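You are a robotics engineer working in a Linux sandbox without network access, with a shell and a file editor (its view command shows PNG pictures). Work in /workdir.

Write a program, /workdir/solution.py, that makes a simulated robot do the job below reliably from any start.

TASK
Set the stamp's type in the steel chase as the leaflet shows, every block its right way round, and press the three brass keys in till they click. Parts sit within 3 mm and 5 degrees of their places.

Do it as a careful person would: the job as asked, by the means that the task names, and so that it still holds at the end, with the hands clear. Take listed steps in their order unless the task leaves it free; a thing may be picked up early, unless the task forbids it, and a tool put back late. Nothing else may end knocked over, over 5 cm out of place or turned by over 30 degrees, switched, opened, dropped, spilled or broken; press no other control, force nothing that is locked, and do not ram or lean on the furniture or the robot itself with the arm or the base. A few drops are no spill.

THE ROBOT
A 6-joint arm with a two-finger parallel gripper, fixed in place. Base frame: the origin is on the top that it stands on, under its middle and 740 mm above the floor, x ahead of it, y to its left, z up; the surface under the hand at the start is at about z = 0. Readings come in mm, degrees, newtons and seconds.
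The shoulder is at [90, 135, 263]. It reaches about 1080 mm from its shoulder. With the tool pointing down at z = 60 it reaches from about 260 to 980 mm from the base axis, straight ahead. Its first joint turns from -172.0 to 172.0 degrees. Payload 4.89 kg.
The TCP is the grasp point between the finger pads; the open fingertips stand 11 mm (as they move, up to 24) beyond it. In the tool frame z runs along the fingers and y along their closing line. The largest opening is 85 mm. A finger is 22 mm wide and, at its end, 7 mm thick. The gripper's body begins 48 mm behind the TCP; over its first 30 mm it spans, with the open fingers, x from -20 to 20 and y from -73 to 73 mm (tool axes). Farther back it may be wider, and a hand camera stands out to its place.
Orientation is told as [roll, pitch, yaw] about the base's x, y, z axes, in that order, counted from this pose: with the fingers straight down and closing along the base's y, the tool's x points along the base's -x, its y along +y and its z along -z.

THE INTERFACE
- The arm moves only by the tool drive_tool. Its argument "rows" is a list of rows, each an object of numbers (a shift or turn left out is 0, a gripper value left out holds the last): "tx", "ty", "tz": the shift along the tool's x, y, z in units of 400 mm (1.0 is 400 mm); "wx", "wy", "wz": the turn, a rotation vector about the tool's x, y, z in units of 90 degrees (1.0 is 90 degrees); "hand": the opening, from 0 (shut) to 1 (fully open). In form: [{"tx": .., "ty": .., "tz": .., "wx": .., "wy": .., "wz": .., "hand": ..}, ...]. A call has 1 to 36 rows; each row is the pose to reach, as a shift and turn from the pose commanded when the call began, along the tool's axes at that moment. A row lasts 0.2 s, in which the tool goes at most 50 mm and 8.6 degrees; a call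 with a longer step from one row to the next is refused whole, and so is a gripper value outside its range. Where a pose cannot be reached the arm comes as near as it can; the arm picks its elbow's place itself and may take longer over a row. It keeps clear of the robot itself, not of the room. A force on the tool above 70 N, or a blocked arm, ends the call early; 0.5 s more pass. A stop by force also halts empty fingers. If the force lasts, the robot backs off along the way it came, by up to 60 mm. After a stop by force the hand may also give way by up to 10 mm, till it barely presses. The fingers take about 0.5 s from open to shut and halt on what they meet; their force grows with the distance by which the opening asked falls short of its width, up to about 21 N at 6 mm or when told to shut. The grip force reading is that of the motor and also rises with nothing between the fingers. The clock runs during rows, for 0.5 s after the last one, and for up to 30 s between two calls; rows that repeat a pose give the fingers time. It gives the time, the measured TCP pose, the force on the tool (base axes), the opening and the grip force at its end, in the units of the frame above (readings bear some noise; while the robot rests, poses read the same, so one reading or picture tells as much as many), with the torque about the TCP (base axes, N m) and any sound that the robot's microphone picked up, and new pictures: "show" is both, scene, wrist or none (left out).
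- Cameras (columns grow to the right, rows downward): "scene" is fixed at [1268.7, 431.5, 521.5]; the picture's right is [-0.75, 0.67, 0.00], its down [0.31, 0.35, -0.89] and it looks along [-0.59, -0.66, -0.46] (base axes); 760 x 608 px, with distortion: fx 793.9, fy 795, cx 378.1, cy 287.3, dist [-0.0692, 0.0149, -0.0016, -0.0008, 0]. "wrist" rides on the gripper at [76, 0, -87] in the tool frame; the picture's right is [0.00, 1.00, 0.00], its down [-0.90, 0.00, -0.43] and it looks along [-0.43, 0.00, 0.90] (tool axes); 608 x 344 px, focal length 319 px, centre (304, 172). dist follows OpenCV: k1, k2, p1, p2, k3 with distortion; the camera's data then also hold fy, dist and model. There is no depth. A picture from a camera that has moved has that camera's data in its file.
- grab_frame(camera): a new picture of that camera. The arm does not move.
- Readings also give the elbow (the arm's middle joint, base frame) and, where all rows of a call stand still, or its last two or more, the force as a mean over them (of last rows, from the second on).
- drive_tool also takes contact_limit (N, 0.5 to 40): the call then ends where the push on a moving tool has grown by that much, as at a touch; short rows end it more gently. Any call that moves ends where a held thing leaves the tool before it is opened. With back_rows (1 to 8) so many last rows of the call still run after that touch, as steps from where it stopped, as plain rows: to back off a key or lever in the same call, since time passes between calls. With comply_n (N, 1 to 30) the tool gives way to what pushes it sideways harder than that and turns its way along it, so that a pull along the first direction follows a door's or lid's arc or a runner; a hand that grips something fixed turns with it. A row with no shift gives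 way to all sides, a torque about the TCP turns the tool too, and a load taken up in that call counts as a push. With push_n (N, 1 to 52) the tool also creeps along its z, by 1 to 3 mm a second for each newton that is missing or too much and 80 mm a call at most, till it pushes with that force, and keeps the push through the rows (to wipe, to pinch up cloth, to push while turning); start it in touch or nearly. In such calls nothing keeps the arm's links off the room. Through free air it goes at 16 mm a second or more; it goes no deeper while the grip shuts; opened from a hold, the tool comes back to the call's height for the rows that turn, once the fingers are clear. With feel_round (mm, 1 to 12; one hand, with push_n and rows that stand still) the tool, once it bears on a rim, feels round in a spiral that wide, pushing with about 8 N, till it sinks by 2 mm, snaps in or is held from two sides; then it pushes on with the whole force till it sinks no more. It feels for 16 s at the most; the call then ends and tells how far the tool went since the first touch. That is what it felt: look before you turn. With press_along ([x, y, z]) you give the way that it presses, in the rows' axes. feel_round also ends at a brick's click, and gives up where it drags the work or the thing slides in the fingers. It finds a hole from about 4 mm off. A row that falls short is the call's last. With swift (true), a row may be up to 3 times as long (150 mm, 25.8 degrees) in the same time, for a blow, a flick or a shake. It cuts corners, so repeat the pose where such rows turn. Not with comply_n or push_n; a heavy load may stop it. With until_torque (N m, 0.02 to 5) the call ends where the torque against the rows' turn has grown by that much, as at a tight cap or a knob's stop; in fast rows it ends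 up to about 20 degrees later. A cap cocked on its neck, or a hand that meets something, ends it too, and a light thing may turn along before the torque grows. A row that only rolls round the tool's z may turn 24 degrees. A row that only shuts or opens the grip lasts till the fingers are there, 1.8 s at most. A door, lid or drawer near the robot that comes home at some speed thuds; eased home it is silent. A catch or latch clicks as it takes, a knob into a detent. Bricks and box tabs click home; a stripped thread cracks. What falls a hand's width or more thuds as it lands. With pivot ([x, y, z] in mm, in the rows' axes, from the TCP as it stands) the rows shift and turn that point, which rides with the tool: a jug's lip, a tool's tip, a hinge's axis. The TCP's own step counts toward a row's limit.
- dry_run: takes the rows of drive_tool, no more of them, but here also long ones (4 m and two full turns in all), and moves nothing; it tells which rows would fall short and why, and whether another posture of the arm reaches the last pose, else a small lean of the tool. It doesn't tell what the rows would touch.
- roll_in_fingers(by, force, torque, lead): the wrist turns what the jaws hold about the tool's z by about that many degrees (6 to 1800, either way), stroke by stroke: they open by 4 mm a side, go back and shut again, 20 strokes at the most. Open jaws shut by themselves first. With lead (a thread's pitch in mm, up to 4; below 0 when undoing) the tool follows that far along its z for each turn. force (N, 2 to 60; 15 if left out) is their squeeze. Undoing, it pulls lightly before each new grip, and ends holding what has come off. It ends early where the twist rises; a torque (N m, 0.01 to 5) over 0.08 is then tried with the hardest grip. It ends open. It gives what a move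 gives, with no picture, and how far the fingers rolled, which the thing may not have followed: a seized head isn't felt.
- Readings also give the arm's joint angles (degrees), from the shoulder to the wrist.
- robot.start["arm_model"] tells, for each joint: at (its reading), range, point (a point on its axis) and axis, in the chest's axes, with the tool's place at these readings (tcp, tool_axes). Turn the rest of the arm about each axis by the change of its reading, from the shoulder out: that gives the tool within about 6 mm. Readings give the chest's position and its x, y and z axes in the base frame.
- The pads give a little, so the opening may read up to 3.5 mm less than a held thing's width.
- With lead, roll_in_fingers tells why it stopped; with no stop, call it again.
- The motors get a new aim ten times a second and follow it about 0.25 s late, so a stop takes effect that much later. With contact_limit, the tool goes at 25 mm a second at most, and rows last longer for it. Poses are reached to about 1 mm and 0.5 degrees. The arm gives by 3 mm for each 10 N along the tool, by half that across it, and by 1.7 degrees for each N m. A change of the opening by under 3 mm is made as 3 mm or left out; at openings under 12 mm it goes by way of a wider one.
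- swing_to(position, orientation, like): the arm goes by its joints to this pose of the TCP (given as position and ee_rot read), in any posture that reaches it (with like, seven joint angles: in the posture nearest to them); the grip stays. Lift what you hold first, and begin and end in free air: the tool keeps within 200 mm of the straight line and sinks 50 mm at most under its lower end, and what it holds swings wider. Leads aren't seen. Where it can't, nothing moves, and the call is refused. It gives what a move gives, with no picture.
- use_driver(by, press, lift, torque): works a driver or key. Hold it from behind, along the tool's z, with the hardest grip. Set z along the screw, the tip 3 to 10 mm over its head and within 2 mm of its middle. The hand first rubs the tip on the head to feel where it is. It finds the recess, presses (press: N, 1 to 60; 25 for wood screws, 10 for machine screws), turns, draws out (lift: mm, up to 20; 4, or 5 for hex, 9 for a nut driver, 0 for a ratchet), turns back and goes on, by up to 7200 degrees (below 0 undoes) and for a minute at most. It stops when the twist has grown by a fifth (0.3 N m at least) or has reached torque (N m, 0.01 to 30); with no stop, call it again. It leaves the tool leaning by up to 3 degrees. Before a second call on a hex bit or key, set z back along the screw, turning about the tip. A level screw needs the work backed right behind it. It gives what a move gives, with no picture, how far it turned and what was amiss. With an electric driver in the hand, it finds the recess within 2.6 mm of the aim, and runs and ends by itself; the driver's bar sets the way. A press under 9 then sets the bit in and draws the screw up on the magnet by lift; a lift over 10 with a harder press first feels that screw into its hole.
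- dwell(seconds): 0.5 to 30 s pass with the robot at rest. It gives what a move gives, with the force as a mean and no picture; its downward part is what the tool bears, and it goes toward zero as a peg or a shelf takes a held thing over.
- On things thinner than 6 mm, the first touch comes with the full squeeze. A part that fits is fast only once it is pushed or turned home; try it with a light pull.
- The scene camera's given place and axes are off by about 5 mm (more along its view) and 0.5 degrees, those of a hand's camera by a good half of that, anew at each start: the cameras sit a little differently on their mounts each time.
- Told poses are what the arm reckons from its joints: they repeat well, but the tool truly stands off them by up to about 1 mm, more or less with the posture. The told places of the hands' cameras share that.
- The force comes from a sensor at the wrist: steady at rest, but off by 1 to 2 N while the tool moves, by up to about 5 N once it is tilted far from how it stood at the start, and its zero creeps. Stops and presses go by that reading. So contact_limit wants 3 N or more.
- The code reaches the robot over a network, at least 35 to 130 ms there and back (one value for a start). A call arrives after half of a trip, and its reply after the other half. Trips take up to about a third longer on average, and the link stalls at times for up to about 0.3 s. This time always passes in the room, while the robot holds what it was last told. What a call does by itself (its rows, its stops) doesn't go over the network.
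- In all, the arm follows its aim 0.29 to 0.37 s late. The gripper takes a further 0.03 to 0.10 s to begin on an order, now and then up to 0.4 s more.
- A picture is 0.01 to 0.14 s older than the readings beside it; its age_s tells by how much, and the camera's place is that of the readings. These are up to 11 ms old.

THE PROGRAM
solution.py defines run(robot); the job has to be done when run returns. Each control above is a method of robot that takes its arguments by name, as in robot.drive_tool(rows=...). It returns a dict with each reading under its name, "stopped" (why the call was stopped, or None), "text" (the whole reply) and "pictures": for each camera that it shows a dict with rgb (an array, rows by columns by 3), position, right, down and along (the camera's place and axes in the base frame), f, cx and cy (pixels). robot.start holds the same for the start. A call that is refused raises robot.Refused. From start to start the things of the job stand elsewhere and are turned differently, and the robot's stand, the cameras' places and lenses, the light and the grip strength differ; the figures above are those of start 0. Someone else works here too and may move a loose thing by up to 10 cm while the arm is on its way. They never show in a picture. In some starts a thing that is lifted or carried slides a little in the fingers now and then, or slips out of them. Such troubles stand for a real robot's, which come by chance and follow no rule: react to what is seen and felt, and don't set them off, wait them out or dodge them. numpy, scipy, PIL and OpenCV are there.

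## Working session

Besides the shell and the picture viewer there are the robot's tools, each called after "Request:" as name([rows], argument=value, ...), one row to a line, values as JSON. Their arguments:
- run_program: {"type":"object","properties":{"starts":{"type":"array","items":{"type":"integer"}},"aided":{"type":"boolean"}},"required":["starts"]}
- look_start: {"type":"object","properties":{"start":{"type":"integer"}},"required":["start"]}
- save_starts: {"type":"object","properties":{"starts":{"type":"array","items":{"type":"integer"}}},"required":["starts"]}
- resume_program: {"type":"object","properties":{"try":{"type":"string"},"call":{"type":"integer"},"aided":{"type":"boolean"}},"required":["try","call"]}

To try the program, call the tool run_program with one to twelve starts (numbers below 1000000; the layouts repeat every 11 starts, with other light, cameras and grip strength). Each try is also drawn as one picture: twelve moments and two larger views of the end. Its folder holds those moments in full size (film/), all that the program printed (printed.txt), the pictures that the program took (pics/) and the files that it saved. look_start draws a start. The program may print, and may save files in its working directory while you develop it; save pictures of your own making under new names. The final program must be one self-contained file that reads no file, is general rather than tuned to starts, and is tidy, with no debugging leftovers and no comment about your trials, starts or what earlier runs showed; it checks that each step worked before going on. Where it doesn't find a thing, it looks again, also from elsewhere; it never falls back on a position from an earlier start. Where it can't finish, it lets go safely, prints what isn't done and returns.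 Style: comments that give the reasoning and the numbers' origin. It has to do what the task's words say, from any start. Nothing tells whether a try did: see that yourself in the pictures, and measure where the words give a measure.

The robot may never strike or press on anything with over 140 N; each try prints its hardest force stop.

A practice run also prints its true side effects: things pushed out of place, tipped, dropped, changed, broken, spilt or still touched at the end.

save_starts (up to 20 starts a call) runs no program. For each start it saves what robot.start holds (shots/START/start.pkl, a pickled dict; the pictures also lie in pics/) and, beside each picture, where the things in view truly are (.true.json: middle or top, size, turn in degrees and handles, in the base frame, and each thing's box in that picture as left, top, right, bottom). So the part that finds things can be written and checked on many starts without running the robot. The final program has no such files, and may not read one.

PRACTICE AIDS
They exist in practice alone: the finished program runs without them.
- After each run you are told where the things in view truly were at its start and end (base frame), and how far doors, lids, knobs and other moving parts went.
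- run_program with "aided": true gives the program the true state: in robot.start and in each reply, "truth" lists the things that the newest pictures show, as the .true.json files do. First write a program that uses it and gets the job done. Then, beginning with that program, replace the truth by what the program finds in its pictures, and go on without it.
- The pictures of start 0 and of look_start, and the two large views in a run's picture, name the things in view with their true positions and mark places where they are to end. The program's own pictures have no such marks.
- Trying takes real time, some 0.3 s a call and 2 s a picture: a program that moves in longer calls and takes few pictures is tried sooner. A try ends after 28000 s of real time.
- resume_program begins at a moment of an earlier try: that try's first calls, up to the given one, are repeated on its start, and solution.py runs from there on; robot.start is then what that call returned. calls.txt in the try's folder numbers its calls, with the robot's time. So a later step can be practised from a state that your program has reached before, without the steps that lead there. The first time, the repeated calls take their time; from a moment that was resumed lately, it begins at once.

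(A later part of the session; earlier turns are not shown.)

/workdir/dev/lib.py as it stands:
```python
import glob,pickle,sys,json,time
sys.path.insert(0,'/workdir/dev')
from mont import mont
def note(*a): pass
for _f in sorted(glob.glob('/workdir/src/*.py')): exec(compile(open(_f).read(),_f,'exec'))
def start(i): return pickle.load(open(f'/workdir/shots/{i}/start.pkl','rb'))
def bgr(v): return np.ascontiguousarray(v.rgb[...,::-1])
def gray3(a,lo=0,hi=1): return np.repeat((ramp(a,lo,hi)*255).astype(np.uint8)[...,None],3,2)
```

```bash
cd /workdir && cat src/10_head.py src/20_arm.py src/60_world.py
```

```text
"""Set the stamp's type in the steel chase and lock each row with its brass key.

The chase is found first and serves as the target on which the hand camera is
calibrated.  A survey then maps the table.  Every part is a small cuboid, so its
pose comes from fitting a cuboid's edges to close pictures from several sides.
A part that does not stand face up is turned over on a free patch of the table;
then it is taken from above, measured once more in the fingers, lowered into its
slot and slid up to its neighbour.  Lengths are in mm and angles in degrees.
"""
import contextlib
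import functools
import itertools
import re

import cv2
import numpy as np
from scipy import ndimage
from scipy.spatial.transform import Rotation

# ---------------------------------------------------------------- the job
# Chase frame: x points away from the red marks, y is "up" in the leaflet, and
# z = 0 is the underside.  A part is the right way round when its own axes
# (x its width, y up the glyph, z out of the face) lie along these.  The rows
# are the leaflet's steps 2 to 4, each read from the closed end (mirror writing).
ROWS = (("H", "A", "N", "D"), ("M", "A", "D", "E"), ("star", "moon", "heart", "tree"))

# Sizes measured on close pictures of the parts.
WIDTH = {"H": 21.0, "A": 22.0, "N": 20.0, "D": 19.0, "M": 25.0, "E": 16.0,
         "star": 23.0, "moon": 18.0, "heart": 21.0, "tree": 20.0, "key": 16.0}
LENGTH = 24.0                       # every part, across the slot
BODY, RELIEF = 21.0, 2.0            # a block's wood, and the glyph raised on it
KEY_BODY, KEY_RIBS = 21.7, 0.3
CHAMFER = 2.0                       # round every part's foot
RIB_PITCH = 3.6                     # five ribs across a key's top
CHASE = np.array([126.0, 138.0, 19.0])
SLOT_X, SLOT_WIDTH = (-49.5, 50.0), 25.0
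SLOT_Y = (44.0, 0.0, -44.0)
SLOT_FLOOR = 8.0
KEY_PLAY = 0.75                     # half of what a full row leaves of its slot
MARK = np.array([[-60.2, 7.0], [-52.3, 0.0], [-60.2, -7.0]])    # red triangle of a slot
BOARD = np.array([200.0, 200.0, 9.0])
LEAFLET = np.array([420.0, 297.0])  # an A3 card on a stand
LEAFLET_LEAN, LEAFLET_FOOT = 30.0, 6.0      # back from the vertical; its lower edge's height

EX, EY, EZ = np.eye(3)


class Trouble(Exception):
    """A step did not work; the caller looks again and tries anew, or gives up."""


# ---------------------------------------------------------------- geometry
def unit(v):
    return v / np.maximum(np.linalg.norm(v, axis=-1, keepdims=True), 1e-9)


def dot(a, b):
    return np.sum(a * b, axis=-1)


def turn(axis, degrees=1.0):
    """Rotation matrix (or a stack of them) for axis * degrees."""
    vector = np.asarray(axis, float) * np.asarray(degrees, float)[..., None]
    return Rotation.from_rotvec(vector, degrees=True).as_matrix()


def turn_vector(rotation):
    return Rotation.from_matrix(rotation).as_rotvec(degrees=True)


def angle_between(a, b):
    return np.degrees(np.arccos(np.clip(dot(unit(a), unit(b)), -1, 1)))


def frame(place=(0, 0, 0), axes=np.eye(3)):
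    """4 x 4 pose (or a stack of them)."""
    place, axes = np.asarray(place, float), np.asarray(axes, float)
    pose = np.zeros(np.broadcast_shapes(place.shape[:-1], axes.shape[:-2]) + (4, 4))
    pose[..., :3, :3], pose[..., :3, 3], pose[..., 3, 3] = axes, place, 1
    return pose


def flat_frame(x, y, z, yaw):
    return frame((x, y, z), turn(EZ, yaw))


def nudge(step):
    """Small motion from three shifts and a rotation vector."""
    return frame(step[:3], turn(step[3:6]))


def inverse(pose):
    return np.linalg.inv(pose)


def carry(pose, points):
    """Points given in the pose's frame, in the frame outside."""
    points = np.asarray(points, float)
    if pose.ndim == 2:
        return points @ pose[:3, :3].T + pose[:3, 3]
    return points @ np.swapaxes(pose[:, :3, :3], 1, 2) + pose[:, None, :3, 3]


def slant(bearing, off_vertical):
    """The upward direction that leans toward a bearing."""
    return turn(EZ, bearing) @ turn(EY, off_vertical) @ EZ


def bearing_of(vector):
    return np.degrees(np.arctan2(vector[1], vector[0]))


def yaw_of(pose):
    return bearing_of(pose[:3, 0])


def grid(*axes):
    return np.array(list(itertools.product(*axes)), float)


CORNERS = grid((-0.5, 0.5), (-0.5, 0.5), (-0.5, 0.5))


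class Box:
    """A cuboid: the pose of its middle, and its size."""

    def __init__(self, pose, size):
        self.pose, self.size = pose, np.asarray(size, float)

    @property
    def middle(self):
        return self.pose[:3, 3]

    def corners(self):
        return carry(self.pose, CORNERS * self.size)

    def distance(self, points):
        """Signed distance of points from the surface."""
        beyond = np.abs((points - self.middle) @ self.pose[:3, :3]) - self.size / 2
        return np.linalg.norm(np.maximum(beyond, 0), axis=-1) + np.minimum(beyond.max(-1), 0)

    def covers(self, points, margin=0.0):
        """Which points lie over or under a level box, grown by the margin."""
        return np.all(np.abs((points - self.middle) @ self.pose[:3, :2]) < self.size[:2] / 2 + margin, axis=-1)


# ---------------------------------------------------------------- the arm
# Link sizes and joint ranges are those of robot.start["arm_model"], the ranges
# with a margin, which also keeps the elbow and the wrist off their singular poses.
SHOULDER = np.array([60.0, 0.0, 263.0])
UPPER_ARM, FOREARM, SIDE_STEP, WRIST, TOOL = 425.0, 392.0, 134.0, 100.0, 242.1
JOINT_LOW = np.array([-165, -85, 11, -55, 22, -169])
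JOINT_HIGH = np.array([165, 105, 161, 255, 158, 169])
DOWN = np.diag([-1.0, 1.0, -1.0])   # the tool's axes at ee_rot = 0
FULL_OPEN = 85.0
ROW_SHIFT, ROW_TURN = 45.0, 8.0     # just under what one row may take
FELL_SHORT = "fell short"


def arm_plane(q1):
    """Outward and leftward directions of the plane in which the arm folds."""
    zero = np.zeros_like(q1)
    return (np.stack([np.cos(q1), np.sin(q1), zero], -1),
            np.stack([-np.sin(q1), np.cos(q1), zero], -1))


def joints_for(pose):
    """The six joint angles, elbow up, for a tool pose or a stack of them."""
    x, z = pose[..., :3, 0], pose[..., :3, 2]
    centre = pose[..., :3, 3] - TOOL * z - SHOULDER
    radius = np.maximum(np.hypot(centre[..., 0], centre[..., 1]), SIDE_STEP)
    q1 = np.arctan2(centre[..., 1], centre[..., 0]) - np.arcsin(SIDE_STEP / radius)
    out, left = arm_plane(q1)
    link = unit(np.cross(z, left))
    u, v = dot(centre - WRIST * link, out), (centre - WRIST * link)[..., 2]
    q3 = np.arccos(np.clip((u * u + v * v - UPPER_ARM ** 2 - FOREARM ** 2) / (2 * UPPER_ARM * FOREARM), -1, 1))
    q2 = np.arctan2(u, v) - np.arctan2(FOREARM * np.sin(q3), UPPER_ARM + FOREARM * np.cos(q3))
    q4 = q2 + q3 + np.arctan2(link[..., 2], dot(link, out))
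    q5 = np.arccos(np.clip(dot(left, z), -1, 1))
    q6 = np.arctan2(dot(np.cross(-link, x), z), dot(-link, x))
    return np.degrees(np.stack([q1, q2, q3, q4, q5, q6], -1))


def arm_at(joints):
    """Tool poses for a stack of joint angles, and the chain of points from elbow to wrist."""
    q = np.radians(joints).T[..., None]
    out, left = arm_plane(q[0, :, 0])
    elbow = SHOULDER + UPPER_ARM * (out * np.sin(q[1]) + EZ * np.cos(q[1]))
    cuff = elbow + FOREARM * (out * np.sin(q[1] + q[2]) + EZ * np.cos(q[1] + q[2]))
    link = out * np.cos(q[3] - q[1] - q[2]) + EZ * np.sin(q[3] - q[1] - q[2])
    knuckle = cuff + SIDE_STEP * left
    centre = knuckle + WRIST * link
    z = left * np.cos(q[4]) + np.cross(left, link) * np.sin(q[4])
    x = -link * np.cos(q[5]) - np.cross(z, link) * np.sin(q[5])
    return frame(centre + TOOL * z, np.stack([x, np.cross(z, x), z], -1)), (elbow, cuff, knuckle, centre)


def joint_path(stops, share):
    """Tool poses through a series of joint angles, spaced by `share` of a full row."""
    joints = np.concatenate([np.linspace(a, b, int(np.abs(b - a).max() / 0.5) + 2)
                             for a, b in zip(stops, stops[1:])])
    poses = arm_at(joints)[0]
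    spin = np.linalg.norm(turn_vector(np.swapaxes(poses[:-1, :3, :3], 1, 2) @ poses[1:, :3, :3]), axis=1)
    shift = np.linalg.norm(np.diff(poses[:, :3, 3], axis=0), axis=1)
    rows = np.r_[0, np.cumsum(np.maximum(shift / ROW_SHIFT, spin / ROW_TURN))]
    marks = np.linspace(0, rows[-1], int(rows[-1] / share) + 2)[1:]
    return arm_at(np.stack([np.interp(marks, rows, q) for q in joints.T], 1))[0]


def reachable(pose):
    joints = joints_for(pose)
    return np.all((joints > JOINT_LOW) & (joints < JOINT_HIGH), axis=-1)


def fingertip(gap):
    """How far the fingertips stand beyond the TCP: they swing on 57.5 mm links,
    which gives the stated 11 mm when open and 24 mm when nearly shut."""
    return np.sqrt(57.5 ** 2 - (gap / 2 - 5.5) ** 2) - 33.0


class Arm:
    """drive_tool in terms of base-frame poses."""

    def __init__(self, robot):
        self.robot = robot
        self.reply = robot.start
        self.aim = self.pose
        self.opening = self.gap
        self.sounds = []

    @property
    def pose(self):
        axes = Rotation.from_euler("xyz", self.reply["ee_rot"], degrees=True).as_matrix()
        return frame(self.reply["position"], axes @ DOWN)

    @property
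    def gap(self):
        return self.reply["finger_gap"]

    @property
    def force(self):
        return np.array(self.reply.get("mean force", self.reply["ft_force"]), float)

    def drive(self, poses, opening=None, show=None, **options):
        """Run through the poses, one row each; gives the reason of a stop, or None."""
        poses = list(poses)
        if opening is not None:
            self.opening = opening
        while poses:
            rows, start = [], inverse(self.aim)
            while poses and len(rows) < 36:
                step = start @ poses[0]
                spin = turn_vector(step[:3, :3])
                if np.linalg.norm(spin) > 160:      # a rotation vector wraps at 180
                    break
                self.aim = poses.pop(0)
                values = [*step[:3, 3] / 400, *spin / 90, np.clip(self.opening / FULL_OPEN, 0, 1)]
                rows.append(dict(zip(("tx", "ty", "tz", "wx", "wy", "wz", "hand"), map(float, values))))
            pictures = {"show": show} if show and not poses else {}
            self.reply = self.robot.drive_tool(rows=rows, **pictures, **options)
            self.sounds.append(str(self.reply.get("heard") or ""))
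            # After a stop or a row that fell short, the arm's aim is where it stands.
            miss = inverse(self.aim) @ self.pose
            short = np.linalg.norm(miss[:3, 3]) > 4 or np.linalg.norm(turn_vector(miss[:3, :3])) > 2
            if self.reply["stopped"] or short:
                self.aim = self.pose
                if "left the tool" in str(self.reply["stopped"]):
                    raise Trouble("the part slipped out")
                return self.reply["stopped"] or FELL_SHORT
        return None

    def line(self, goal, step=ROW_SHIFT, rest=0, **options):
        """Straight to the goal in rows of at most `step`, then `rest` rows standing still."""
        shift = goal[:3, 3] - self.aim[:3, 3]
        spin = turn_vector(goal[:3, :3] @ self.aim[:3, :3].T)
        count = int(max(np.linalg.norm(shift) / step, np.linalg.norm(spin) / ROW_TURN)) + 1
        part = np.minimum(np.arange(1, count + rest + 1) / count, 1)
        poses = frame(self.aim[:3, 3] + part[:, None] * shift, turn(spin, part) @ self.aim[:3, :3])
        return self.drive(poses, **options)

    def shift(self, by, **options):
        return self.line(frame(by) @ self.aim, **options)

    def grip(self, opening, **options):
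        """Three rows cover the fingers' 0.5 s of travel and their late start."""
        return self.drive([self.aim] * 3, opening, **options)

    def settle(self, goal, **options):
        """Go by the measured rest of the way, which takes out the tracking error."""
        self.aim = self.pose
        return self.line(goal, step=10, rest=2, **options)


# ---------------------------------------------------------------- what is in the way
# The robot's own foot plate and the post on it, measured on pictures.
ROBOT_STAND = (Box(frame((10, -43, 85)), (286, 350, 42)), Box(frame((-89, -172, 600)), (100, 100, 1000)))
ROBOT_BODY = ROBOT_STAND + (Box(frame(SHOULDER * (1, 1, 0.65)), (150, 150, 340)),)     # with the arm's base
CLUTTER_HEIGHT = 60.0       # taken for all that is not bare wood: a cloth, a tray, the unseen
LINK_RADIUS = 62.0          # of the joint housings, with a margin
PARTS_LAYER = 34.0          # a part on a board; the hand travels above this, as parts get moved unseen
TALLEST = 300.0             # the leaflet's top stands at 268; above this the air is free


def hand_spheres(gap, load=None):
    """The hand as spheres (x, y, z, radius) in the tool frame, measured on scene pictures.
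    The fingers are given to size, the rest with 5 mm to spare."""
    inner, tip = gap / 2, fingertip(gap)
    finger = np.concatenate([
        grid(np.linspace(-11, 11, 7), (inner, inner + 3.5, inner + 7), (tip, tip - 4), (0,)),
        grid((-11, 11), (inner, inner + 7), tip - np.array([9, 14, 20, 28, 36]), (0,)),
        grid((-8, 0, 8), (inner + 13,), tip - np.array([7, 14, 22, 30]), (0,)),
        [(0, inner + 20, tip - 52, 20), (0, inner, tip - 58, 24), (0, 40 + 0.2 * gap, -48, 21),
         (0, 52 + 0.08 * gap, -72, 21)]])
    camera = [(x, y, z, 6) for x, z in ((64, -98), (75, -116), (98, -101), (88, -80)) for y in (-14, 14)]
    body = [(81, 0, -98, 20), (52, 0, -117, 14), (-43, 0, -103, 23), (0, 0, -75, 28), (0, 0, -110, 46),
            (0, 0, -145, 44), (0, 0, -180, 50), (0, 0, -215, 48)]
    held = np.zeros((0, 4)) if load is None else np.c_[load.corners(), np.zeros(8)]
    return np.concatenate([finger, finger * (1, -1, 1, 1), camera, body, held,
                           grid((-55, -31), (-18, 18), (-122, -84), (6,))])


def from_segment(points, a, b):
    share = np.clip(dot(points - a, b - a) / dot(b - a, b - a), 0, 1)
    return np.linalg.norm(points - a - share[..., None] * (b - a), axis=-1)


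def from_column(points):
    """Distance from the arm's base column; its 84 mm take in what the robot keeps off by itself."""
    return from_segment(points, SHOULDER * (1, 1, 0), SHOULDER + 30 * EZ) - 84


class World:
    """The things on the table, as far as they are known."""

    def __init__(self):
        self.chase = None       # pose
        self.leaflet = None     # Box
        self.boards = []        # Boxes
        self.parts = []         # the loose Parts
        self.placed = {}        # (row, index in the row) -> Part in the chase
        self.sheet = None       # raster of the table, with the signed distance to clutter
        self.room = None
        self.wood_limits = None
        self.spoilt = []        # tool poses that gave trouble, not to be planned again

    @property
    def table(self):
        return 0.0 if self.chase is None else self.chase[2, 3]

    @property
    def chase_box(self):
        return Box(self.chase @ frame((0, 0, CHASE[2] / 2)), CHASE)

    def wooden(self, rgb):
        """Wood and brass: warmer than steel and paper, but not as red as a mark or a print."""
        return (warmth(rgb) > self.wood_limits[0]) & (redness(rgb) < self.wood_limits[1])

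    def seat(self, place):
        """The pose in the chase for a place (row, index); the key comes last, in the middle of its play."""
        row, index = place
        kinds = ROWS[row] + ("key",)
        size = size_of(kinds[index])
        x = SLOT_X[1] - sum(WIDTH[kind] for kind in kinds[:index]) - size[0] / 2 - KEY_PLAY * (kinds[index] == "key")
        return self.chase @ frame((x, SLOT_Y[row], SLOT_FLOOR + size[2] / 2))

    def move_chase(self, pose):
        for part in self.placed.values():
            part.pose = pose @ inverse(self.chase) @ part.pose
        self.chase = pose

    def floors(self, near):
        """The levels on which a part near that place may rest."""
        levels = [] if any(board.covers(near, -25) for board in self.boards) else [0.0]
        if len(self.boards) < 2 or any(board.covers(near, 25) for board in self.boards):
            levels.append(BOARD[2])
        if self.chase_box.covers(near, 15):
            levels += [SLOT_FLOOR, CHASE[2], SLOT_FLOOR + BODY + RELIEF]
        return self.table + np.array(levels)

    def cover(self, without=()):
        """What may hide a part's edges."""
        return [self.chase_box] + [part.hull() for part in self.all_parts() if part not in without]

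    def furniture(self):
        return [*ROBOT_STAND] + ([self.leaflet] if self.leaflet else [])

    def all_parts(self):
        return self.parts + list(self.placed.values())

    def distance(self, points, without=(), layer=0.0):
        """From points to the nearest thing, or to a layer on the table.
        Till the table is mapped, all low air counts as full."""
        height = points[..., 2] - self.table
        if self.room is None:
            return height - TALLEST
        beside = sample(self.room, self.sheet.pixels(points))
        nearest = np.minimum(height - layer, np.maximum(beside, height - CLUTTER_HEIGHT))
        low, high = points.reshape(-1, 3).min(0) - 70, points.reshape(-1, 3).max(0) + 70
        for box in self.furniture() + self.boards + self.cover(without):
            corners = box.corners()
            if np.all(corners.max(0) > low) and np.all(corners.min(0) < high):
                nearest = np.minimum(nearest, box.distance(points))
        return nearest

    def clearance(self, poses, gap, without=(), load=None, layer=0.0):
        """Least distance from arm, hand and `load` (a Box in the tool frame) to anything,
        for each of a stack of tool poses."""
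        spheres = hand_spheres(gap, load)
        elbow, cuff, knuckle, centre = arm_at(joints_for(poses))[1]
        links = np.stack([cuff + share * (elbow - cuff) for share in (1, 0.75, 0.5, 0.3, 0.15, 0)]
                         + [(cuff + knuckle) / 2, knuckle, (knuckle + centre) / 2, centre], 1)
        hand = carry(poses, spheres[:, :3])
        room = np.concatenate([self.distance(hand, without, layer), links[..., 2] - self.table - CLUTTER_HEIGHT / 2], 1)
        for box in self.furniture():
            room[:, len(spheres):] = np.minimum(room[:, len(spheres):], box.distance(links))
        # The arm's own base column, and its upper arm, which runs beside the forearm.
        points, side = np.concatenate([hand, links], 1), (knuckle - cuff)[:, None]
        upper = from_segment(points, SHOULDER + side, elbow[:, None] + side) - LINK_RADIUS
        upper[:, len(spheres):len(spheres) + 6] = np.inf        # the forearm's own points
        own = np.minimum(from_column(points), upper)
        return (np.minimum(room, own) - np.r_[spheres[:, 3], [LINK_RADIUS] * links.shape[1]]).min(1)

    def raised(self, pose, gap, load=None):
        """The pose, lifted till hand and load are 16 mm above the parts."""
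        spheres = hand_spheres(gap, load)
        lowest = np.min(carry(pose, spheres[:, :3])[:, 2] - spheres[:, 3])
        return frame((0, 0, max(0.0, self.table + PARTS_LAYER + 16 - lowest))) @ pose

    def route(self, start, goal, gap, load=None):
        """Rows from start to goal.  They run by the joints, so that none passes its range;
        on the way the hand is lifted, and if need be led aside, by as little as keeps it clear."""
        first, last = joints_for(start), joints_for(goal)
        ends = self.clearance(np.stack([start, goal]), gap, load=load, layer=PARTS_LAYER).min()
        detours = grid((0, 10, -10), (0, 2, 4, 7, 11, 16, 22, 30, 40), (0, 15))
        detours = detours[np.argsort(np.abs(detours) @ (1.5, 1, 1), kind="stable")]
        for margin, (swing, lift, stretch) in itertools.product((15.0, 4.0), detours):
            # Unfolding the elbow while the shoulder goes forward by half of it moves the hand straight out.
            aside = np.array([swing, stretch / 2 - lift, -stretch, -stretch / 2 - lift, 0, 0])
            stops = np.array([first, first + aside, last + aside, last])
            if np.any(stops[1:3] < JOINT_LOW - 4) or np.any(stops[1:3] > JOINT_HIGH + 2):
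                continue
            path = joint_path(stops, 0.3)
            # Close to its two ends the path can be no clearer than they are.
            away = np.minimum(*[np.linalg.norm(path[:, :3, 3] - end[:3, 3], axis=1) for end in (start, goal)])
            need = np.minimum(margin, ends - 2.5 + np.maximum(0.25 * away - 10, 0))
            if np.all(self.clearance(path, gap, load=load, layer=PARTS_LAYER) >= need):
                return list(joint_path(stops, 1.0))
        raise Trouble("no clear way for the arm")

    def viewpoint(self, target, way, distance, start):
        """A tool pose that shows the target from about the direction `way` and that far off.
        The tool stays upright and turns little where it can; it leans where reach or room demand."""
        leans = [np.eye(3)] + [turn(turn(EZ, side) @ EY, lean) for lean in (12, 25, 38, 50)
                               for side in range(0, 360, 30)]
        axes = (np.array(leans)[:, None] @ turn(EZ, np.arange(0, 360, 15)) @ DOWN).reshape(-1, 1, 3, 3)
        # Where in the picture (tangents right and down; the fingers begin at 0.14 down), and how far.
        spots = grid((-0.4, -0.2, 0, 0.2, 0.4), (-0.28, -0.1, 0.02), (1, 1.2, 1.5, 2))
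        rays = unit(np.c_[spots[:, :2], np.ones(len(spots))]) * distance * spots[:, 2:]
        places = target - (axes @ carry(CAMERA, rays)[..., None])[..., 0]
        poses = frame(places, axes).reshape(-1, 4, 4)
        spots = np.tile(spots, (len(axes), 1))
        eyes = (poses @ CAMERA)[:, :3, 3]
        cost = (angle_between(eyes - target, way) + 0.2 * angle_between(poses[:, :3, 2], -EZ)
                + 45 * (spots[:, 2] - 1) + 40 * (spots[:, 0] ** 2 + spots[:, 1] ** 2)
                + 0.06 * np.abs(joints_for(poses)[:, 5] - joints_for(start)[5]))
        order = np.argsort(cost + 1e6 * ~reachable(poses))[:6000]
        tall = [box for box in self.furniture() + [ROBOT_BODY[-1]] if box.distance(target) > 0]
        for batch in np.array_split(order, 60):
            good = reachable(poses[batch]) & (self.clearance(poses[batch], FULL_OPEN, layer=PARTS_LAYER) > 12)
            for i in batch[good]:
                if not hidden_by(tall, eyes[i], target):
                    return poses[i]
        raise Trouble("no place to look from")
```

```bash
cd /workdir && cat src/75_plan.py dev/plantest.py
```

```text
# ---------------------------------------------------------------- planning grasps
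PAD_HALF = 11.0         # half a finger's width
STAND_OFF = 45.0        # from here, back along the fingers, the camera has the part in full view
MARGIN = 1.3            # poses are reached to about 1 mm
PLAYS = (10.0, 5.0)     # by how much the fingers open wider than the part: roomy, then tight


class Move:
    """A way to take a part: the tool's pose, the part's width between the fingers, and their
    opening before and after.  `held` is the part's pose in the tool once they have shut,
    and `goal` the tool's pose for putting it down, if it is not to go into the chase."""

    def __init__(self, part, tool, width, opening, held, goal=None):
        self.part, self.tool, self.width, self.opening = part, tool, width, opening
        self.held, self.goal = held, goal


def room_at(world, part, tools, width, opening, stand_off=STAND_OFF):
    """Clearance for each tool pose: shut, open, and on the ways in and out."""
    stops = [(tools, opening), (tools, width)]
    stops += [(tools @ frame((0, 0, -back * stand_off)), opening) for back in (0.27, 0.55, 1)]
    stops += [(frame((0, 0, up)) @ tools, opening) for up in (12, 25, 50)]
    room = np.full(len(tools), np.inf)
    for spoilt in world.spoilt:
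        step = inverse(spoilt) @ tools
        same_way = np.trace(step[:, :3, :3], axis1=1, axis2=2) > 1 + 2 * np.cos(np.radians(13))
        room[same_way & (np.linalg.norm(step[:, :3, 3], axis=1) < 20)] = -1
    for poses, gap in stops:
        room[~reachable(poses)] = -1
        live = room > 0
        if live.any():
            room[live] = np.minimum(room[live], world.clearance(poses[live], gap, [part]))
    return room


def setting_move(world, part, place):
    """The grasp that sets an upright part: from above, across its length, so that the fingers
    come down beside the slot.  They hold its top 7.5 mm, since the slot takes 11 of its 21,
    and stay 1.5 mm behind the side that is to meet its neighbour."""
    if not (part.upright and part.sure):
        return None
    spots = grid(part.size[0] / 2 - PAD_HALF - np.array([1.5, 4.5]), [0],
                 [part.size[2] / 2 - 7.5 + fingertip(LENGTH)])
    grips = frame(spots[:, None], turn(EZ, (0, 180)) @ DOWN).reshape(-1, 4, 4)
    grips = grips[room_at(world, part, world.seat(place) @ grips, LENGTH, LENGTH + 6, 25) > 0.5]
    options = []
    for play, half_turn in itertools.product(PLAYS, (0, 180) if part.kind in ALIKE_TURNED else (0,)):
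        turned = Part(part.kind, part.pose @ frame(axes=turn(EZ, half_turn)), True)
        tools = turned.pose @ grips
        for grip, room, strain in zip(grips, room_at(world, part, tools, LENGTH, LENGTH + play), posture_cost(tools)):
            wrist = joints_for(np.stack([turned.pose, world.seat(place)]) @ grip)[:, 5]
            if room > MARGIN:
                cost = strain - min(room, 4) - 0.4 * play - 0.3 * grip[0, 3] + 0.003 * np.ptp(wrist)
                move = Move(part, turned.pose @ grip, LENGTH, LENGTH + play, inverse(grip))
                options.append((cost, turned.pose, move))
    if not options:
        return None
    _, part.pose, move = min(options, key=lambda option: option[0])
    return move


def lean_cost(tools):
    """Leaning far brings the hand's body close to the table."""
    return (angle_between(tools[:, :3, 2], -EZ) / 32) ** 4


def posture_cost(tools):
    """At the grasp and on the way in, a nearly straight elbow leaves no reach to spare;
    and with the forearm's end near the base, rows fall short as the robot keeps off itself."""
    cost = lean_cost(tools)
    for poses in (tools, tools @ frame((0, 0, -STAND_OFF))):
        joints = joints_for(poses)
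        cuff = arm_at(joints)[1][1]
        spare = np.minimum(from_column(cuff), ROBOT_STAND[0].distance(cuff)) - LINK_RADIUS
        cost = cost + 0.5 * np.maximum(25 - joints[:, 2], 0) + 0.6 * np.maximum(25 - spare, 0)
    return cost


def all_grasps(world, part, skew, tilt, play):
    """Every grasp across a level axis of the part that the surroundings allow, at all leans and
    with the pads anywhere on it, as (Move, cost).  The closing line is off that axis by `skew`
    sideways and `tilt` upward: the pads then twist the part square, or hold it by two corners."""
    found, slopes = [], np.abs(part.pose[2, :3])
    for axis, sign in itertools.product(np.flatnonzero(slopes < slopes.min() + 0.15), (1, -1)):
        twist = turn(EZ, skew) @ turn(unit(np.cross(part.pose[:3, axis], EZ)), tilt)
        square = Part(part.kind, frame(part.middle, twist @ part.pose[:3, :3]), True)
        hull = square.hull()
        y, width = sign * hull.pose[:3, axis], hull.size[axis]
        opening = np.ptp(part.hull().corners() @ y) + play
        z = turn(y, np.arange(-60, 61, 5)) @ unit(y * y[2] - EZ)
        axes = np.stack([np.cross(y, z), np.broadcast_to(y, z.shape), z], -1)
        tips = grid(np.arange(-14, 15, 2), [0], np.arange(-9, 6, 1.5))
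        tools = (frame(hull.middle, axes)[:, None] @ frame(tips - fingertip(width) * EZ)).reshape(-1, 4, 4)
        # The part's side as points 2 mm apart: how much of it do the pads cover, and how evenly?
        side = carry(hull.pose, grid(*[[0] if i == axis else np.arange(1 - n / 2, n / 2, 2)
                                       for i, n in enumerate(hull.size)]))
        local = carry(inverse(tools), side)
        under = (np.abs(local[..., 0]) < PAD_HALF) & (local[..., 2] < fingertip(width))
        area = 4.0 * under.sum(1)
        off_middle = np.abs(dot(local[..., 0], under)) / np.maximum(under.sum(1), 1)
        keep = (area > (150 if skew or tilt else 60)) & reachable(tools)
        tools, room = tools[keep], room_at(world, part, tools[keep], width, opening)
        cost = (2500 / area[keep] + off_middle[keep] + 12 / np.clip(room, 1, 4) + 15 * (axis == 2)
                + posture_cost(tools))
        found += [(Move(part, tool, width, opening, inverse(tool) @ square.pose), c)
                  for tool, c in zip(tools[room > MARGIN], cost[room > MARGIN])]
    return found


def free_spots(world, part, count=5):
    """Places on the bare table to put a part down: roomy, near, and at a handy reach."""
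    points = world.sheet.points[::6, ::6].reshape(-1, 3)
    room = world.room[::6, ::6].ravel()
    for box in world.furniture() + world.boards + world.cover([part]):
        room = np.minimum(room, box.distance(points + 5 * EZ))
    cost = (0.3 * np.linalg.norm(points - part.middle, axis=1) + 0.2 * np.linalg.norm(points - world.chase[:3, 3], axis=1)
            + 0.5 * np.abs(np.linalg.norm(points, axis=1) - 620) + 3 * np.maximum(120 - room, 0))
    points, spots = points[room > 45][np.argsort(cost[room > 45])], []
    while len(points) and len(spots) < count:
        spots.append(points[0])
        points = points[np.linalg.norm(points - points[0], axis=1) > 70]
    return spots


# The six ways to rest, each with the quarter turns that are then still needed.
RESTS = [(np.eye(3), 0), (turn(EX, 180), 2)] + [(turn(axis, 90), 1) for axis in (EX, -EX, EY, -EY)]


# Grasps as (skew, tilt), the squarest first.
ASKEW = sorted(itertools.product((0, 12, -12, 24, -24, 38, -38), (0, 14, -14, 26, -26)),
               key=lambda angles: np.hypot(angles[0], 1.3 * angles[1]))


def staging_move(world, part, place=None):
    """A move that puts the part on a free spot, as nearly face up as one grasp can turn it.
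    Taken with the hand leaning one way and put down leaning the other, it makes a quarter turn.
    With `place`, it is to stand so that it can be set there next."""
    spots, hull = free_spots(world, part), Part(part.kind, np.eye(4), True).hull()
    for (skew, tilt), play in itertools.product(ASKEW, PLAYS):
        grasps, options = all_grasps(world, part, skew, tilt, play), []
        if not grasps:
            continue
        grips = inverse(np.array([move.held for move, _ in grasps]))
        widths, costs = np.array([(move.width, cost) for move, cost in grasps]).T
        for axes, turns_left in RESTS:
            rest = frame(-(hull.corners() @ axes[2]).min() * EZ, axes)
            down = rest @ grips
            for width in np.unique(widths):
                spheres = hand_spheres(width)
                room = np.min(carry(down, spheres[:, :3])[..., 2] - spheres[:, 3], axis=1)
                cost = 100 * turns_left + costs + 12 / np.clip(room, 1, 4) + lean_cost(down)
                good = np.flatnonzero((widths == width) & (room > MARGIN) & (np.abs(down[:, 2, 1]) < 0.05))
                options += [(cost[i], i, rest) for i in good[np.argsort(cost[good])][:60:6]]
        for (_, i, rest), spot in itertools.product(sorted(options, key=lambda option: option[0]), spots):
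            move, goals = grasps[i][0], frame(spot, turn(EZ, np.arange(0, 360, 15))) @ rest
            room = room_at(world, part, goals @ grips[i], move.width, move.opening, 25)
            order = np.argsort(np.abs(joints_for(goals @ grips[i]) - joints_for(move.tool)) @ (0, 1, 1, 1, 1, 0.5))
            for goal in goals[order][room[order] > MARGIN][:4]:
                if place is None or goal[2, 2] < 0.9 or can_be_set(world, part, goal, place):
                    note("stage", part.kind, "skew", skew, tilt, "up", part.pose[2, 2], goal[2, 2], goal[:3, 3])  #DBG
                    move.goal = goal @ grips[i]
                    return move
    return None


def can_be_set(world, part, pose, place):
    """Whether the part, if it stood at that pose, could be set in its place."""
    before = part.pose, part.sure
    part.pose, part.sure = pose, True
    move = setting_move(world, part, place)
    part.pose, part.sure = before
    return move is not None


exec(open('/workdir/dev/lib.py').read())
np.set_printoptions(suppress=True,precision=0,linewidth=200)
def note(*a):
    if a[3] or a[4]: print('     skew',a[3],a[4])
def world(d):
    w=World(); w.chase=d[0]; w.leaflet=Box(d[1],d[2]); w.boards=[Box(p,BOARD) for p in d[3]]; w.room=d[4]; w.sheet=Sheet(w.chase,660,480,3.0)
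    w.parts=[Part(*p) for p in d[5]]; return w
if __name__=='__main__':
  for r,d in pickle.load(open('/workdir/dev/worlds.pkl','rb')).items():
    if sys.argv[1:] and r not in sys.argv[1:]: continue
    w=world(d); print(r)
    for p in list(w.parts):
        place=next(((i,row.index(p.kind)) for i,row in enumerate(ROWS) if p.kind in row),(0,4))
        old=p.pose.copy(); t0=time.time(); txt=''
        for k in range(4):
            m=setting_move(w,p,place)
            if m: txt+=' SET%d'%m.opening; break
            m=staging_move(w,p,place)
            if not m: txt+=' NONE'; break
            g=m.goal; m.goal=g@m.held
            sg=lambda T:angle_between(T[:3,2],-EZ)*np.sign(T[2,0])
            txt+=' [%d/%d lean %d>%d up%d %s]'%(m.width,m.opening,sg(m.tool),sg(g),m.goal[2,2].round(),carry(inverse(w.chase),m.goal[:3,3])[:2])
            p.pose=m.goal; p.sure=True
        p.pose=old
        if txt!=' SET34': print('  ',p.kind,p.middle,txt,'%.1fs'%(time.time()-t0))
```

```bash
cd /workdir && cat src/70_survey.py src/80_scout.py
```

```text
# ---------------------------------------------------------------- mapping the table
def outside_distance(mask, cell):
    """Signed distance of each cell from a mask, in mm."""
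    return ((ndimage.distance_transform_edt(~mask) - ndimage.distance_transform_edt(mask)) * cell).astype(np.float32)


def mean_of(values, seen):
    return np.sum(values * seen, 0) / np.maximum(seen.sum(0), 1e-6)


def find_boards(sheet, rgb, seen, wood):
    """The two boards: pale squares of their size, with darker wood round them."""
    pale = mean_of(yellowness(rgb) + 0.12 * np.log(rgb.mean(-1) + 8), seen)
    low, high = np.percentile(pale[wood], (35, 93))
    pale = np.where(wood, ramp(blur(pale, 0.7), 0.7 * low + 0.3 * high, 0.3 * low + 0.7 * high), 0.3)
    half, boards = BOARD[0] / 2, []
    square = [rectangle(-half, half, -half, half)]
    ring = [rectangle(-half, half, half + 2, half + 14) @ turn(EZ, side)[:2, :2] for side in range(0, 360, 90)]

    def score(yaw):
        return sheet.average(pale, square, yaw, 165) - sheet.average(pale, ring, yaw, 165)

    for _ in range(2):
        _, pose = sheet.best_pose(score, range(0, 90, 5))
        best, pose = sheet.best_pose(score, yaw_of(inverse(sheet.pose) @ pose) + np.arange(-3, 4))
        if best > 0.35:
            boards.append(Box(pose @ frame((0, 0, -BOARD[2] / 2)), BOARD))
            pale[boards[-1].covers(sheet.points, 3)] = 0.3
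    return boards


def find_leaflet(views, sheet, paper, wood):
    """The leaflet by its foot, a line with paper behind it and wood before it and at its ends.
    It faces the chase.  Its edges then give it to about 2 mm; the Box allows 4, and takes in the stand."""
    half = LEAFLET[0] / 2
    ends = [rectangle(half + 3, half + 25, 0, 30), rectangle(-half - 25, -half - 3, 0, 30)]

    def score(yaw):
        faces_chase = sheet.local @ turn(EZ, yaw)[:, 1] > CHASE[1] / 2
        return faces_chase * (sheet.average(paper, [rectangle(-half, half, 0, 30)], yaw, 250)
                              + sheet.average(wood, [rectangle(-half, half, -18, 0)], yaw, 250)
                              - 0.3 * sheet.average(paper, ends, yaw, 250))

    _, pose = sheet.best_pose(score, range(-40, 41, 4))
    best, pose = sheet.best_pose(score, yaw_of(inverse(sheet.pose) @ pose) + np.arange(-3, 3.1, 0.5))
    if best < 1.4:
        raise Trouble("the leaflet is not in sight")
    corners = np.insert(rectangle(-half, half, 0, LEAFLET[1]), 1, 0, axis=1)
    edges = np.concatenate([split(a, b, 14, 0.03) for a, b in zip(corners, np.roll(corners, -1, 0))])

    def card(x):
        return pose @ flat_frame(x[0], x[1], LEAFLET_FOOT, x[2]) @ frame(axes=turn(EX, -LEAFLET_LEAN))

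    x, _ = fit_edges(views, lambda x, view: (edges, np.ones(len(edges)), np.zeros(len(edges))),
                     lambda x, view, points: view.project(carry(card(x), points)),
                     np.zeros(3), (15, 8, 3), (12, 8, 5, 3, 2))
    return Box(card(x) @ frame((0, 72, LEAFLET[1] / 2)), (LEAFLET[0] + 8, 152, LEAFLET[1] + 8))


def map_table(world, views):
    """Boards, leaflet and clutter from pictures taken high above the table.  What stands
    up hides different ground in each, so a cell is free if any of them shows wood there."""
    sheet = Sheet(world.chase, 660, 480, 3.0)
    rgb, seen = map(np.array, zip(*[view.colours(sheet.points) for view in views]))
    rgb = np.array([blur(colours, 0.7) for colours in rgb])
    on_chase = world.chase_box.covers(sheet.points, -10)
    near = world.chase_box.covers(sheet.points, 160) & ~on_chase
    grey, brown = np.median(warmth(rgb)[seen & on_chase]), np.median(warmth(rgb)[seen & near])
    world.wood_limits = 0.4 * grey + 0.6 * brown, np.median(redness(rgb)[seen & near]) + 0.3
    wood = np.any(seen & world.wooden(rgb), 0)
    tint = mean_of(yellowness(rgb), seen)
    paper = seen.any(0) & ~wood & (np.abs(tint - np.median(tint[on_chase])) < 0.12)
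    world.leaflet = find_leaflet(views, sheet, paper, wood)
    top = Sheet(world.chase @ frame((0, 0, BOARD[2])), 660, 480, 3.0)
    world.boards = find_boards(top, *map(np.array, zip(*[view.colours(top.points) for view in views])), wood)
    # Chase and leaflet have their own Boxes.  The blur drops glyphs and joins up a printed cloth.
    other = ~wood & ~world.chase_box.covers(sheet.points, 12) & (world.leaflet.distance(sheet.points) > 10)
    core = ndimage.binary_closing(blur(other, 5.0) > 0.4, iterations=8, border_value=1)
    clutter = core | ndimage.binary_dilation(core, iterations=5) & other
    world.sheet, world.room = sheet, outside_distance(clutter, sheet.cell) - 6


def part_hints(world, views):
    """Places where an unknown part may lie, best first: there the pictures show edges
    in more than one direction, while grain, board edges and shadows run in one only."""
    sheet = Sheet(world.chase @ frame((0, 0, 16)), 600, 420, 2.0)
    known = [part.hull() for part in world.all_parts()]
    top = Box(world.chase @ frame((0, 0, CHASE[2])), (CHASE[0] - 6, CHASE[1] - 6, 0))
    total, weights = 0.0, 1e-3
    for view in views:
        pixels = view.project(sheet.points)
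        seen = view.shows(pixels) & ~hidden_by(world.furniture(), view.eye, sheet.points)
        patch = sample(view.contrast, pixels)
        gx, gy = [ndimage.gaussian_filter(patch, (0.7, 0.7, 0), order=order) for order in ((0, 1, 0), (1, 0, 0))]
        xx, xy, yy = dot(gx, gx), dot(gx, gy), dot(gy, gy)
        # Every clear edge counts alike, and one under 0.06 per cell hardly at all.
        gain = (xx + yy) / ((xx + yy) ** 2 + 0.06 ** 4)
        # The chase's own edges are left out, but not those of wood or brass that lies on it.
        rgb = sample(view.rgb, pixels).astype(np.float32)
        stray = world.wooden(rgb) & (sample(view.outlines([top]), pixels) > 0)
        stray = ndimage.binary_dilation(ndimage.binary_opening(stray, iterations=2), iterations=5)
        bare = stray | (sample(view.outlines([world.chase_box]), pixels) == 0)
        gain *= ndimage.binary_erosion(seen & bare & (sample(view.outlines(known), pixels) == 0), iterations=2)
        xx, xy, yy = [blur(term * gain, 4.0) for term in (xx, xy, yy)]
        weight = blur(seen, 5.0) ** 4 * (400 / np.linalg.norm(sheet.points - view.eye, axis=-1)) ** 4
        total = total + weight * ((xx + yy) / 2 - np.hypot((xx - yy) / 2, xy))
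        weights = weights + weight
    score = blur(total / weights * ramp(sample(world.room, world.sheet.pixels(sheet.points)), -8, 8), 3.5)
    peaks = (score == ndimage.maximum_filter(score, 17)) & (score > 0.06)
    return list(sheet.points[peaks][np.argsort(-score[peaks])])


# ---------------------------------------------------------------- looking
ALL_KINDS = [kind for row in ROWS for kind in row + ("key",)]


class Scout:
    """Moves the hand through free air, and keeps the World up to date from its pictures."""

    def __init__(self, arm, world):
        self.arm, self.world, self.mount = arm, world, Mount()

    def view(self):
        return View(self.arm.reply["pictures"]["wrist"], self.mount, self.arm.gap)

    def rise(self, load=None):
        """Straight up, out from between the parts."""
        arm = self.arm
        arm.aim = arm.pose
        above = self.world.raised(arm.aim, arm.gap, load)
        if above[2, 3] > arm.aim[2, 3] + 4:
            arm.line(above, step=15)

    def travel(self, goal, opening, load=None, show=None):
        """To a pose above the parts.  Two still rows at the end let the arm come to rest,
        as it follows 0.35 s late and a picture may be 0.14 s old."""
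        arm = self.arm
        self.rise(load)
        rows = self.world.route(arm.aim, goal, max(arm.gap, opening), load)
        stop = arm.drive(rows + rows[-1:] * 2, opening, show)
        if stop:
            raise Trouble(f"a move ended early ({stop[:60]})")

    def look_at(self, target, way, distance):
        self.travel(self.world.viewpoint(target, way, distance, self.arm.pose), FULL_OPEN, show="wrist")
        return self.view()

    def looks(self, shots):
        """A picture for each (target, way, distance) that the arm can get to."""
        views = []
        for shot in shots:
            try:
                views.append(self.look_at(*shot))
            except Trouble:
                continue
        return views

    def round_about(self, target, bearings):
        """Bearings counted from the side that faces the robot, in the order that spares the wrist."""
        bearings = bearing_of(-target) + np.array(bearings)
        side = dot(np.cross(-target, self.arm.pose[:3, 0]), EZ)
        return bearings[::-1] if side > 0 else bearings

    # ------------------------------------------------------------ the table
    def find_chase(self, hints):
        """Look at each hint, then all round the robot, till the chase's edges are found."""
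        sweep = [radius * slant(bearing, 90) for radius in (550, 850) for bearing in (0, -40, -80, -120, 120, 80, 40)]
        for hint in list(hints) + sweep:
            for view in self.looks([(hint, EZ, 420)]):
                pose = spot_chase(view, hint)
                if pose is None:
                    continue
                if np.linalg.norm((pose[:3, 3] - hint)[:2]) > 70:
                    view = self.look_at(pose[:3, 3], EZ, 420)
                    pose = spot_chase(view, pose[:3, 3])
                if pose is not None:
                    pose, _, support = fit_chase([view], pose, (5, 3, 2, 1.5))
                    if support > 0.4:
                        pose[2, 3] = self.world.table
                        self.world.move_chase(pose)
                        return view
        raise Trouble("the chase was not found")

    def survey(self, distance):
        """Pictures from above till each spot within the parts' range round the chase is in two of them."""
        world = self.world
        spots = carry(world.chase, grid(np.arange(-480, 481, 30), np.arange(-300, 301, 30), [0]))
        spots = spots[(ROBOT_STAND[0].distance(spots + 85 * EZ) > 10) & (np.linalg.norm(spots, axis=1) < 1200)]
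        wanted, views = np.full(len(spots), 2.0), []
        nearby = np.linalg.norm(spots[:, None] - spots, axis=-1) / distance
        for _ in range(int(14 * (420 / distance) ** 2)):
            gain = (nearby < 0.35) @ np.maximum(wanted, 0)
            if gain.max() < 12:
                break
            best = np.argmax(gain - 0.02 * np.linalg.norm(spots - self.arm.pose[:3, 3], axis=1))
            wanted[nearby[best] < 0.12] -= 1
            for view in self.looks([(spots[best], EZ, distance)]):
                close = np.linalg.norm(spots - view.eye, axis=1) < 1.5 * distance
                wanted -= close * view.shows(view.project(spots)) * ~hidden_by(ROBOT_BODY, view.eye, spots)
                views.append(view)
        return views

    def calibrate(self, first):
        """The camera's true mount, from the chase seen from four sides, at different slants and distances."""
        world = self.world
        top = carry(world.chase, CHASE[2] * EZ)
        slants, distances = (25, 42, 12, 25), (170, 210, 240, 190)
        bearings = self.round_about(top, (-135, -45, 45, 135))
        views = self.looks([(top, slant(b, s), d) for b, s, d in zip(bearings, slants, distances)])
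        pose, error, support = fit_chase(views + [first], world.chase, (12, 9, 6, 4, 3, 2, 1.5, 1.5),
                                         world.cover()[1:], calibrate=True)
        if len(views) < 3 or support < 0.6:
            raise Trouble("the chase's edges don't agree between the pictures")
        self.mount.error = error
        world.move_chase(pose)

    def map_all(self, hints):
        first = self.find_chase(hints)
        views = self.survey(420) + [first]
        map_table(self.world, views)        # good enough to come lower ...
        self.calibrate(first)
        map_table(self.world, views)        # ... and now to the millimetre
        return views

    # ------------------------------------------------------------ the parts
    def inspect(self, near):
        """The Part near a place, from three close pictures; None if there is none.
        If its face can't be read, it is looked at from lower down, on the sides in question."""
        world = self.world
        near = np.array([*near[:2], world.floors(near).mean() + 12])
        views = self.looks([(near, slant(b, 38), 160) for b in self.round_about(near, (-120, 0, 120))])
        part = measure_part(views, near, world.floors(near), world.cover()) if len(views) > 1 else None
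        tried = []
        while part and not part.sure and len(tried) < (2 if part.kind == "key" else 3):
            faces = [sign * part.pose[:3, axis] for axis in (2, 1, 0) for sign in (1, -1)]
            faces = [f for f in faces if f[2] > -0.6 and all(dot(f, t) < 0.9 for t in tried)]
            tried.append(faces[0])
            way = slant(bearing_of(faces[0]), np.clip(angle_between(faces[0], EZ), 20, 55))
            views += self.looks([(part.middle, way, 130)])
            part = measure_part(views, part.middle, world.floors(near), world.cover()) or part
        if part:
            world.parts.append(part)
        note("inspect", near, part and (part.kind, part.sure, part.middle, part.pose[2, 2], part.stats), len(views))  #DBG
        return part

    def missing(self):
        """How many parts are not accounted for; an unread block may be any of them."""
        parts = self.world.all_parts()
        keys = sum(part.kind == "key" for part in parts)
        read = [part.kind for part in parts if part.sure]
        blocks = sum(max(ALL_KINDS.count(kind) - read.count(kind), 0) for kind in GLYPHS)
        unread = sum(not part.sure and part.kind != "key" for part in parts)
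        return max(len(ROWS) - keys, 0) + max(blocks - unread, 0)

    def follow_hints(self, views, patience=4):
        """Inspect the best hints till all parts are known, or till too many were false.
        The hints are drawn anew after each round, as parts that touch make only one."""
        failed = []
        while self.missing() and len(failed) < patience:
            hints = [hint for hint in part_hints(self.world, views)
                     if all(np.linalg.norm(hint - place) > 15 for place in failed)][:self.missing()]
            if not hints:
                return
            while hints and self.missing():
                hint = hints.pop(np.argmin(np.linalg.norm(hints - self.arm.pose[:3, 3], axis=1)))
                if not self.inspect(hint):
                    failed.append(hint)

    def search(self, near=None):
        """Find what is missing: round a place first, then over the whole table, ever closer."""
        if near is not None and self.missing():
            near = np.array([*near[:2], self.world.table])
            self.follow_hints(self.looks([(near, slant(b, 20), 300) for b in self.round_about(near, (-90, 90))]), 3)
        for distance in (400, 280):
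            if self.missing():
                self.follow_hints(self.survey(distance), 8)
```

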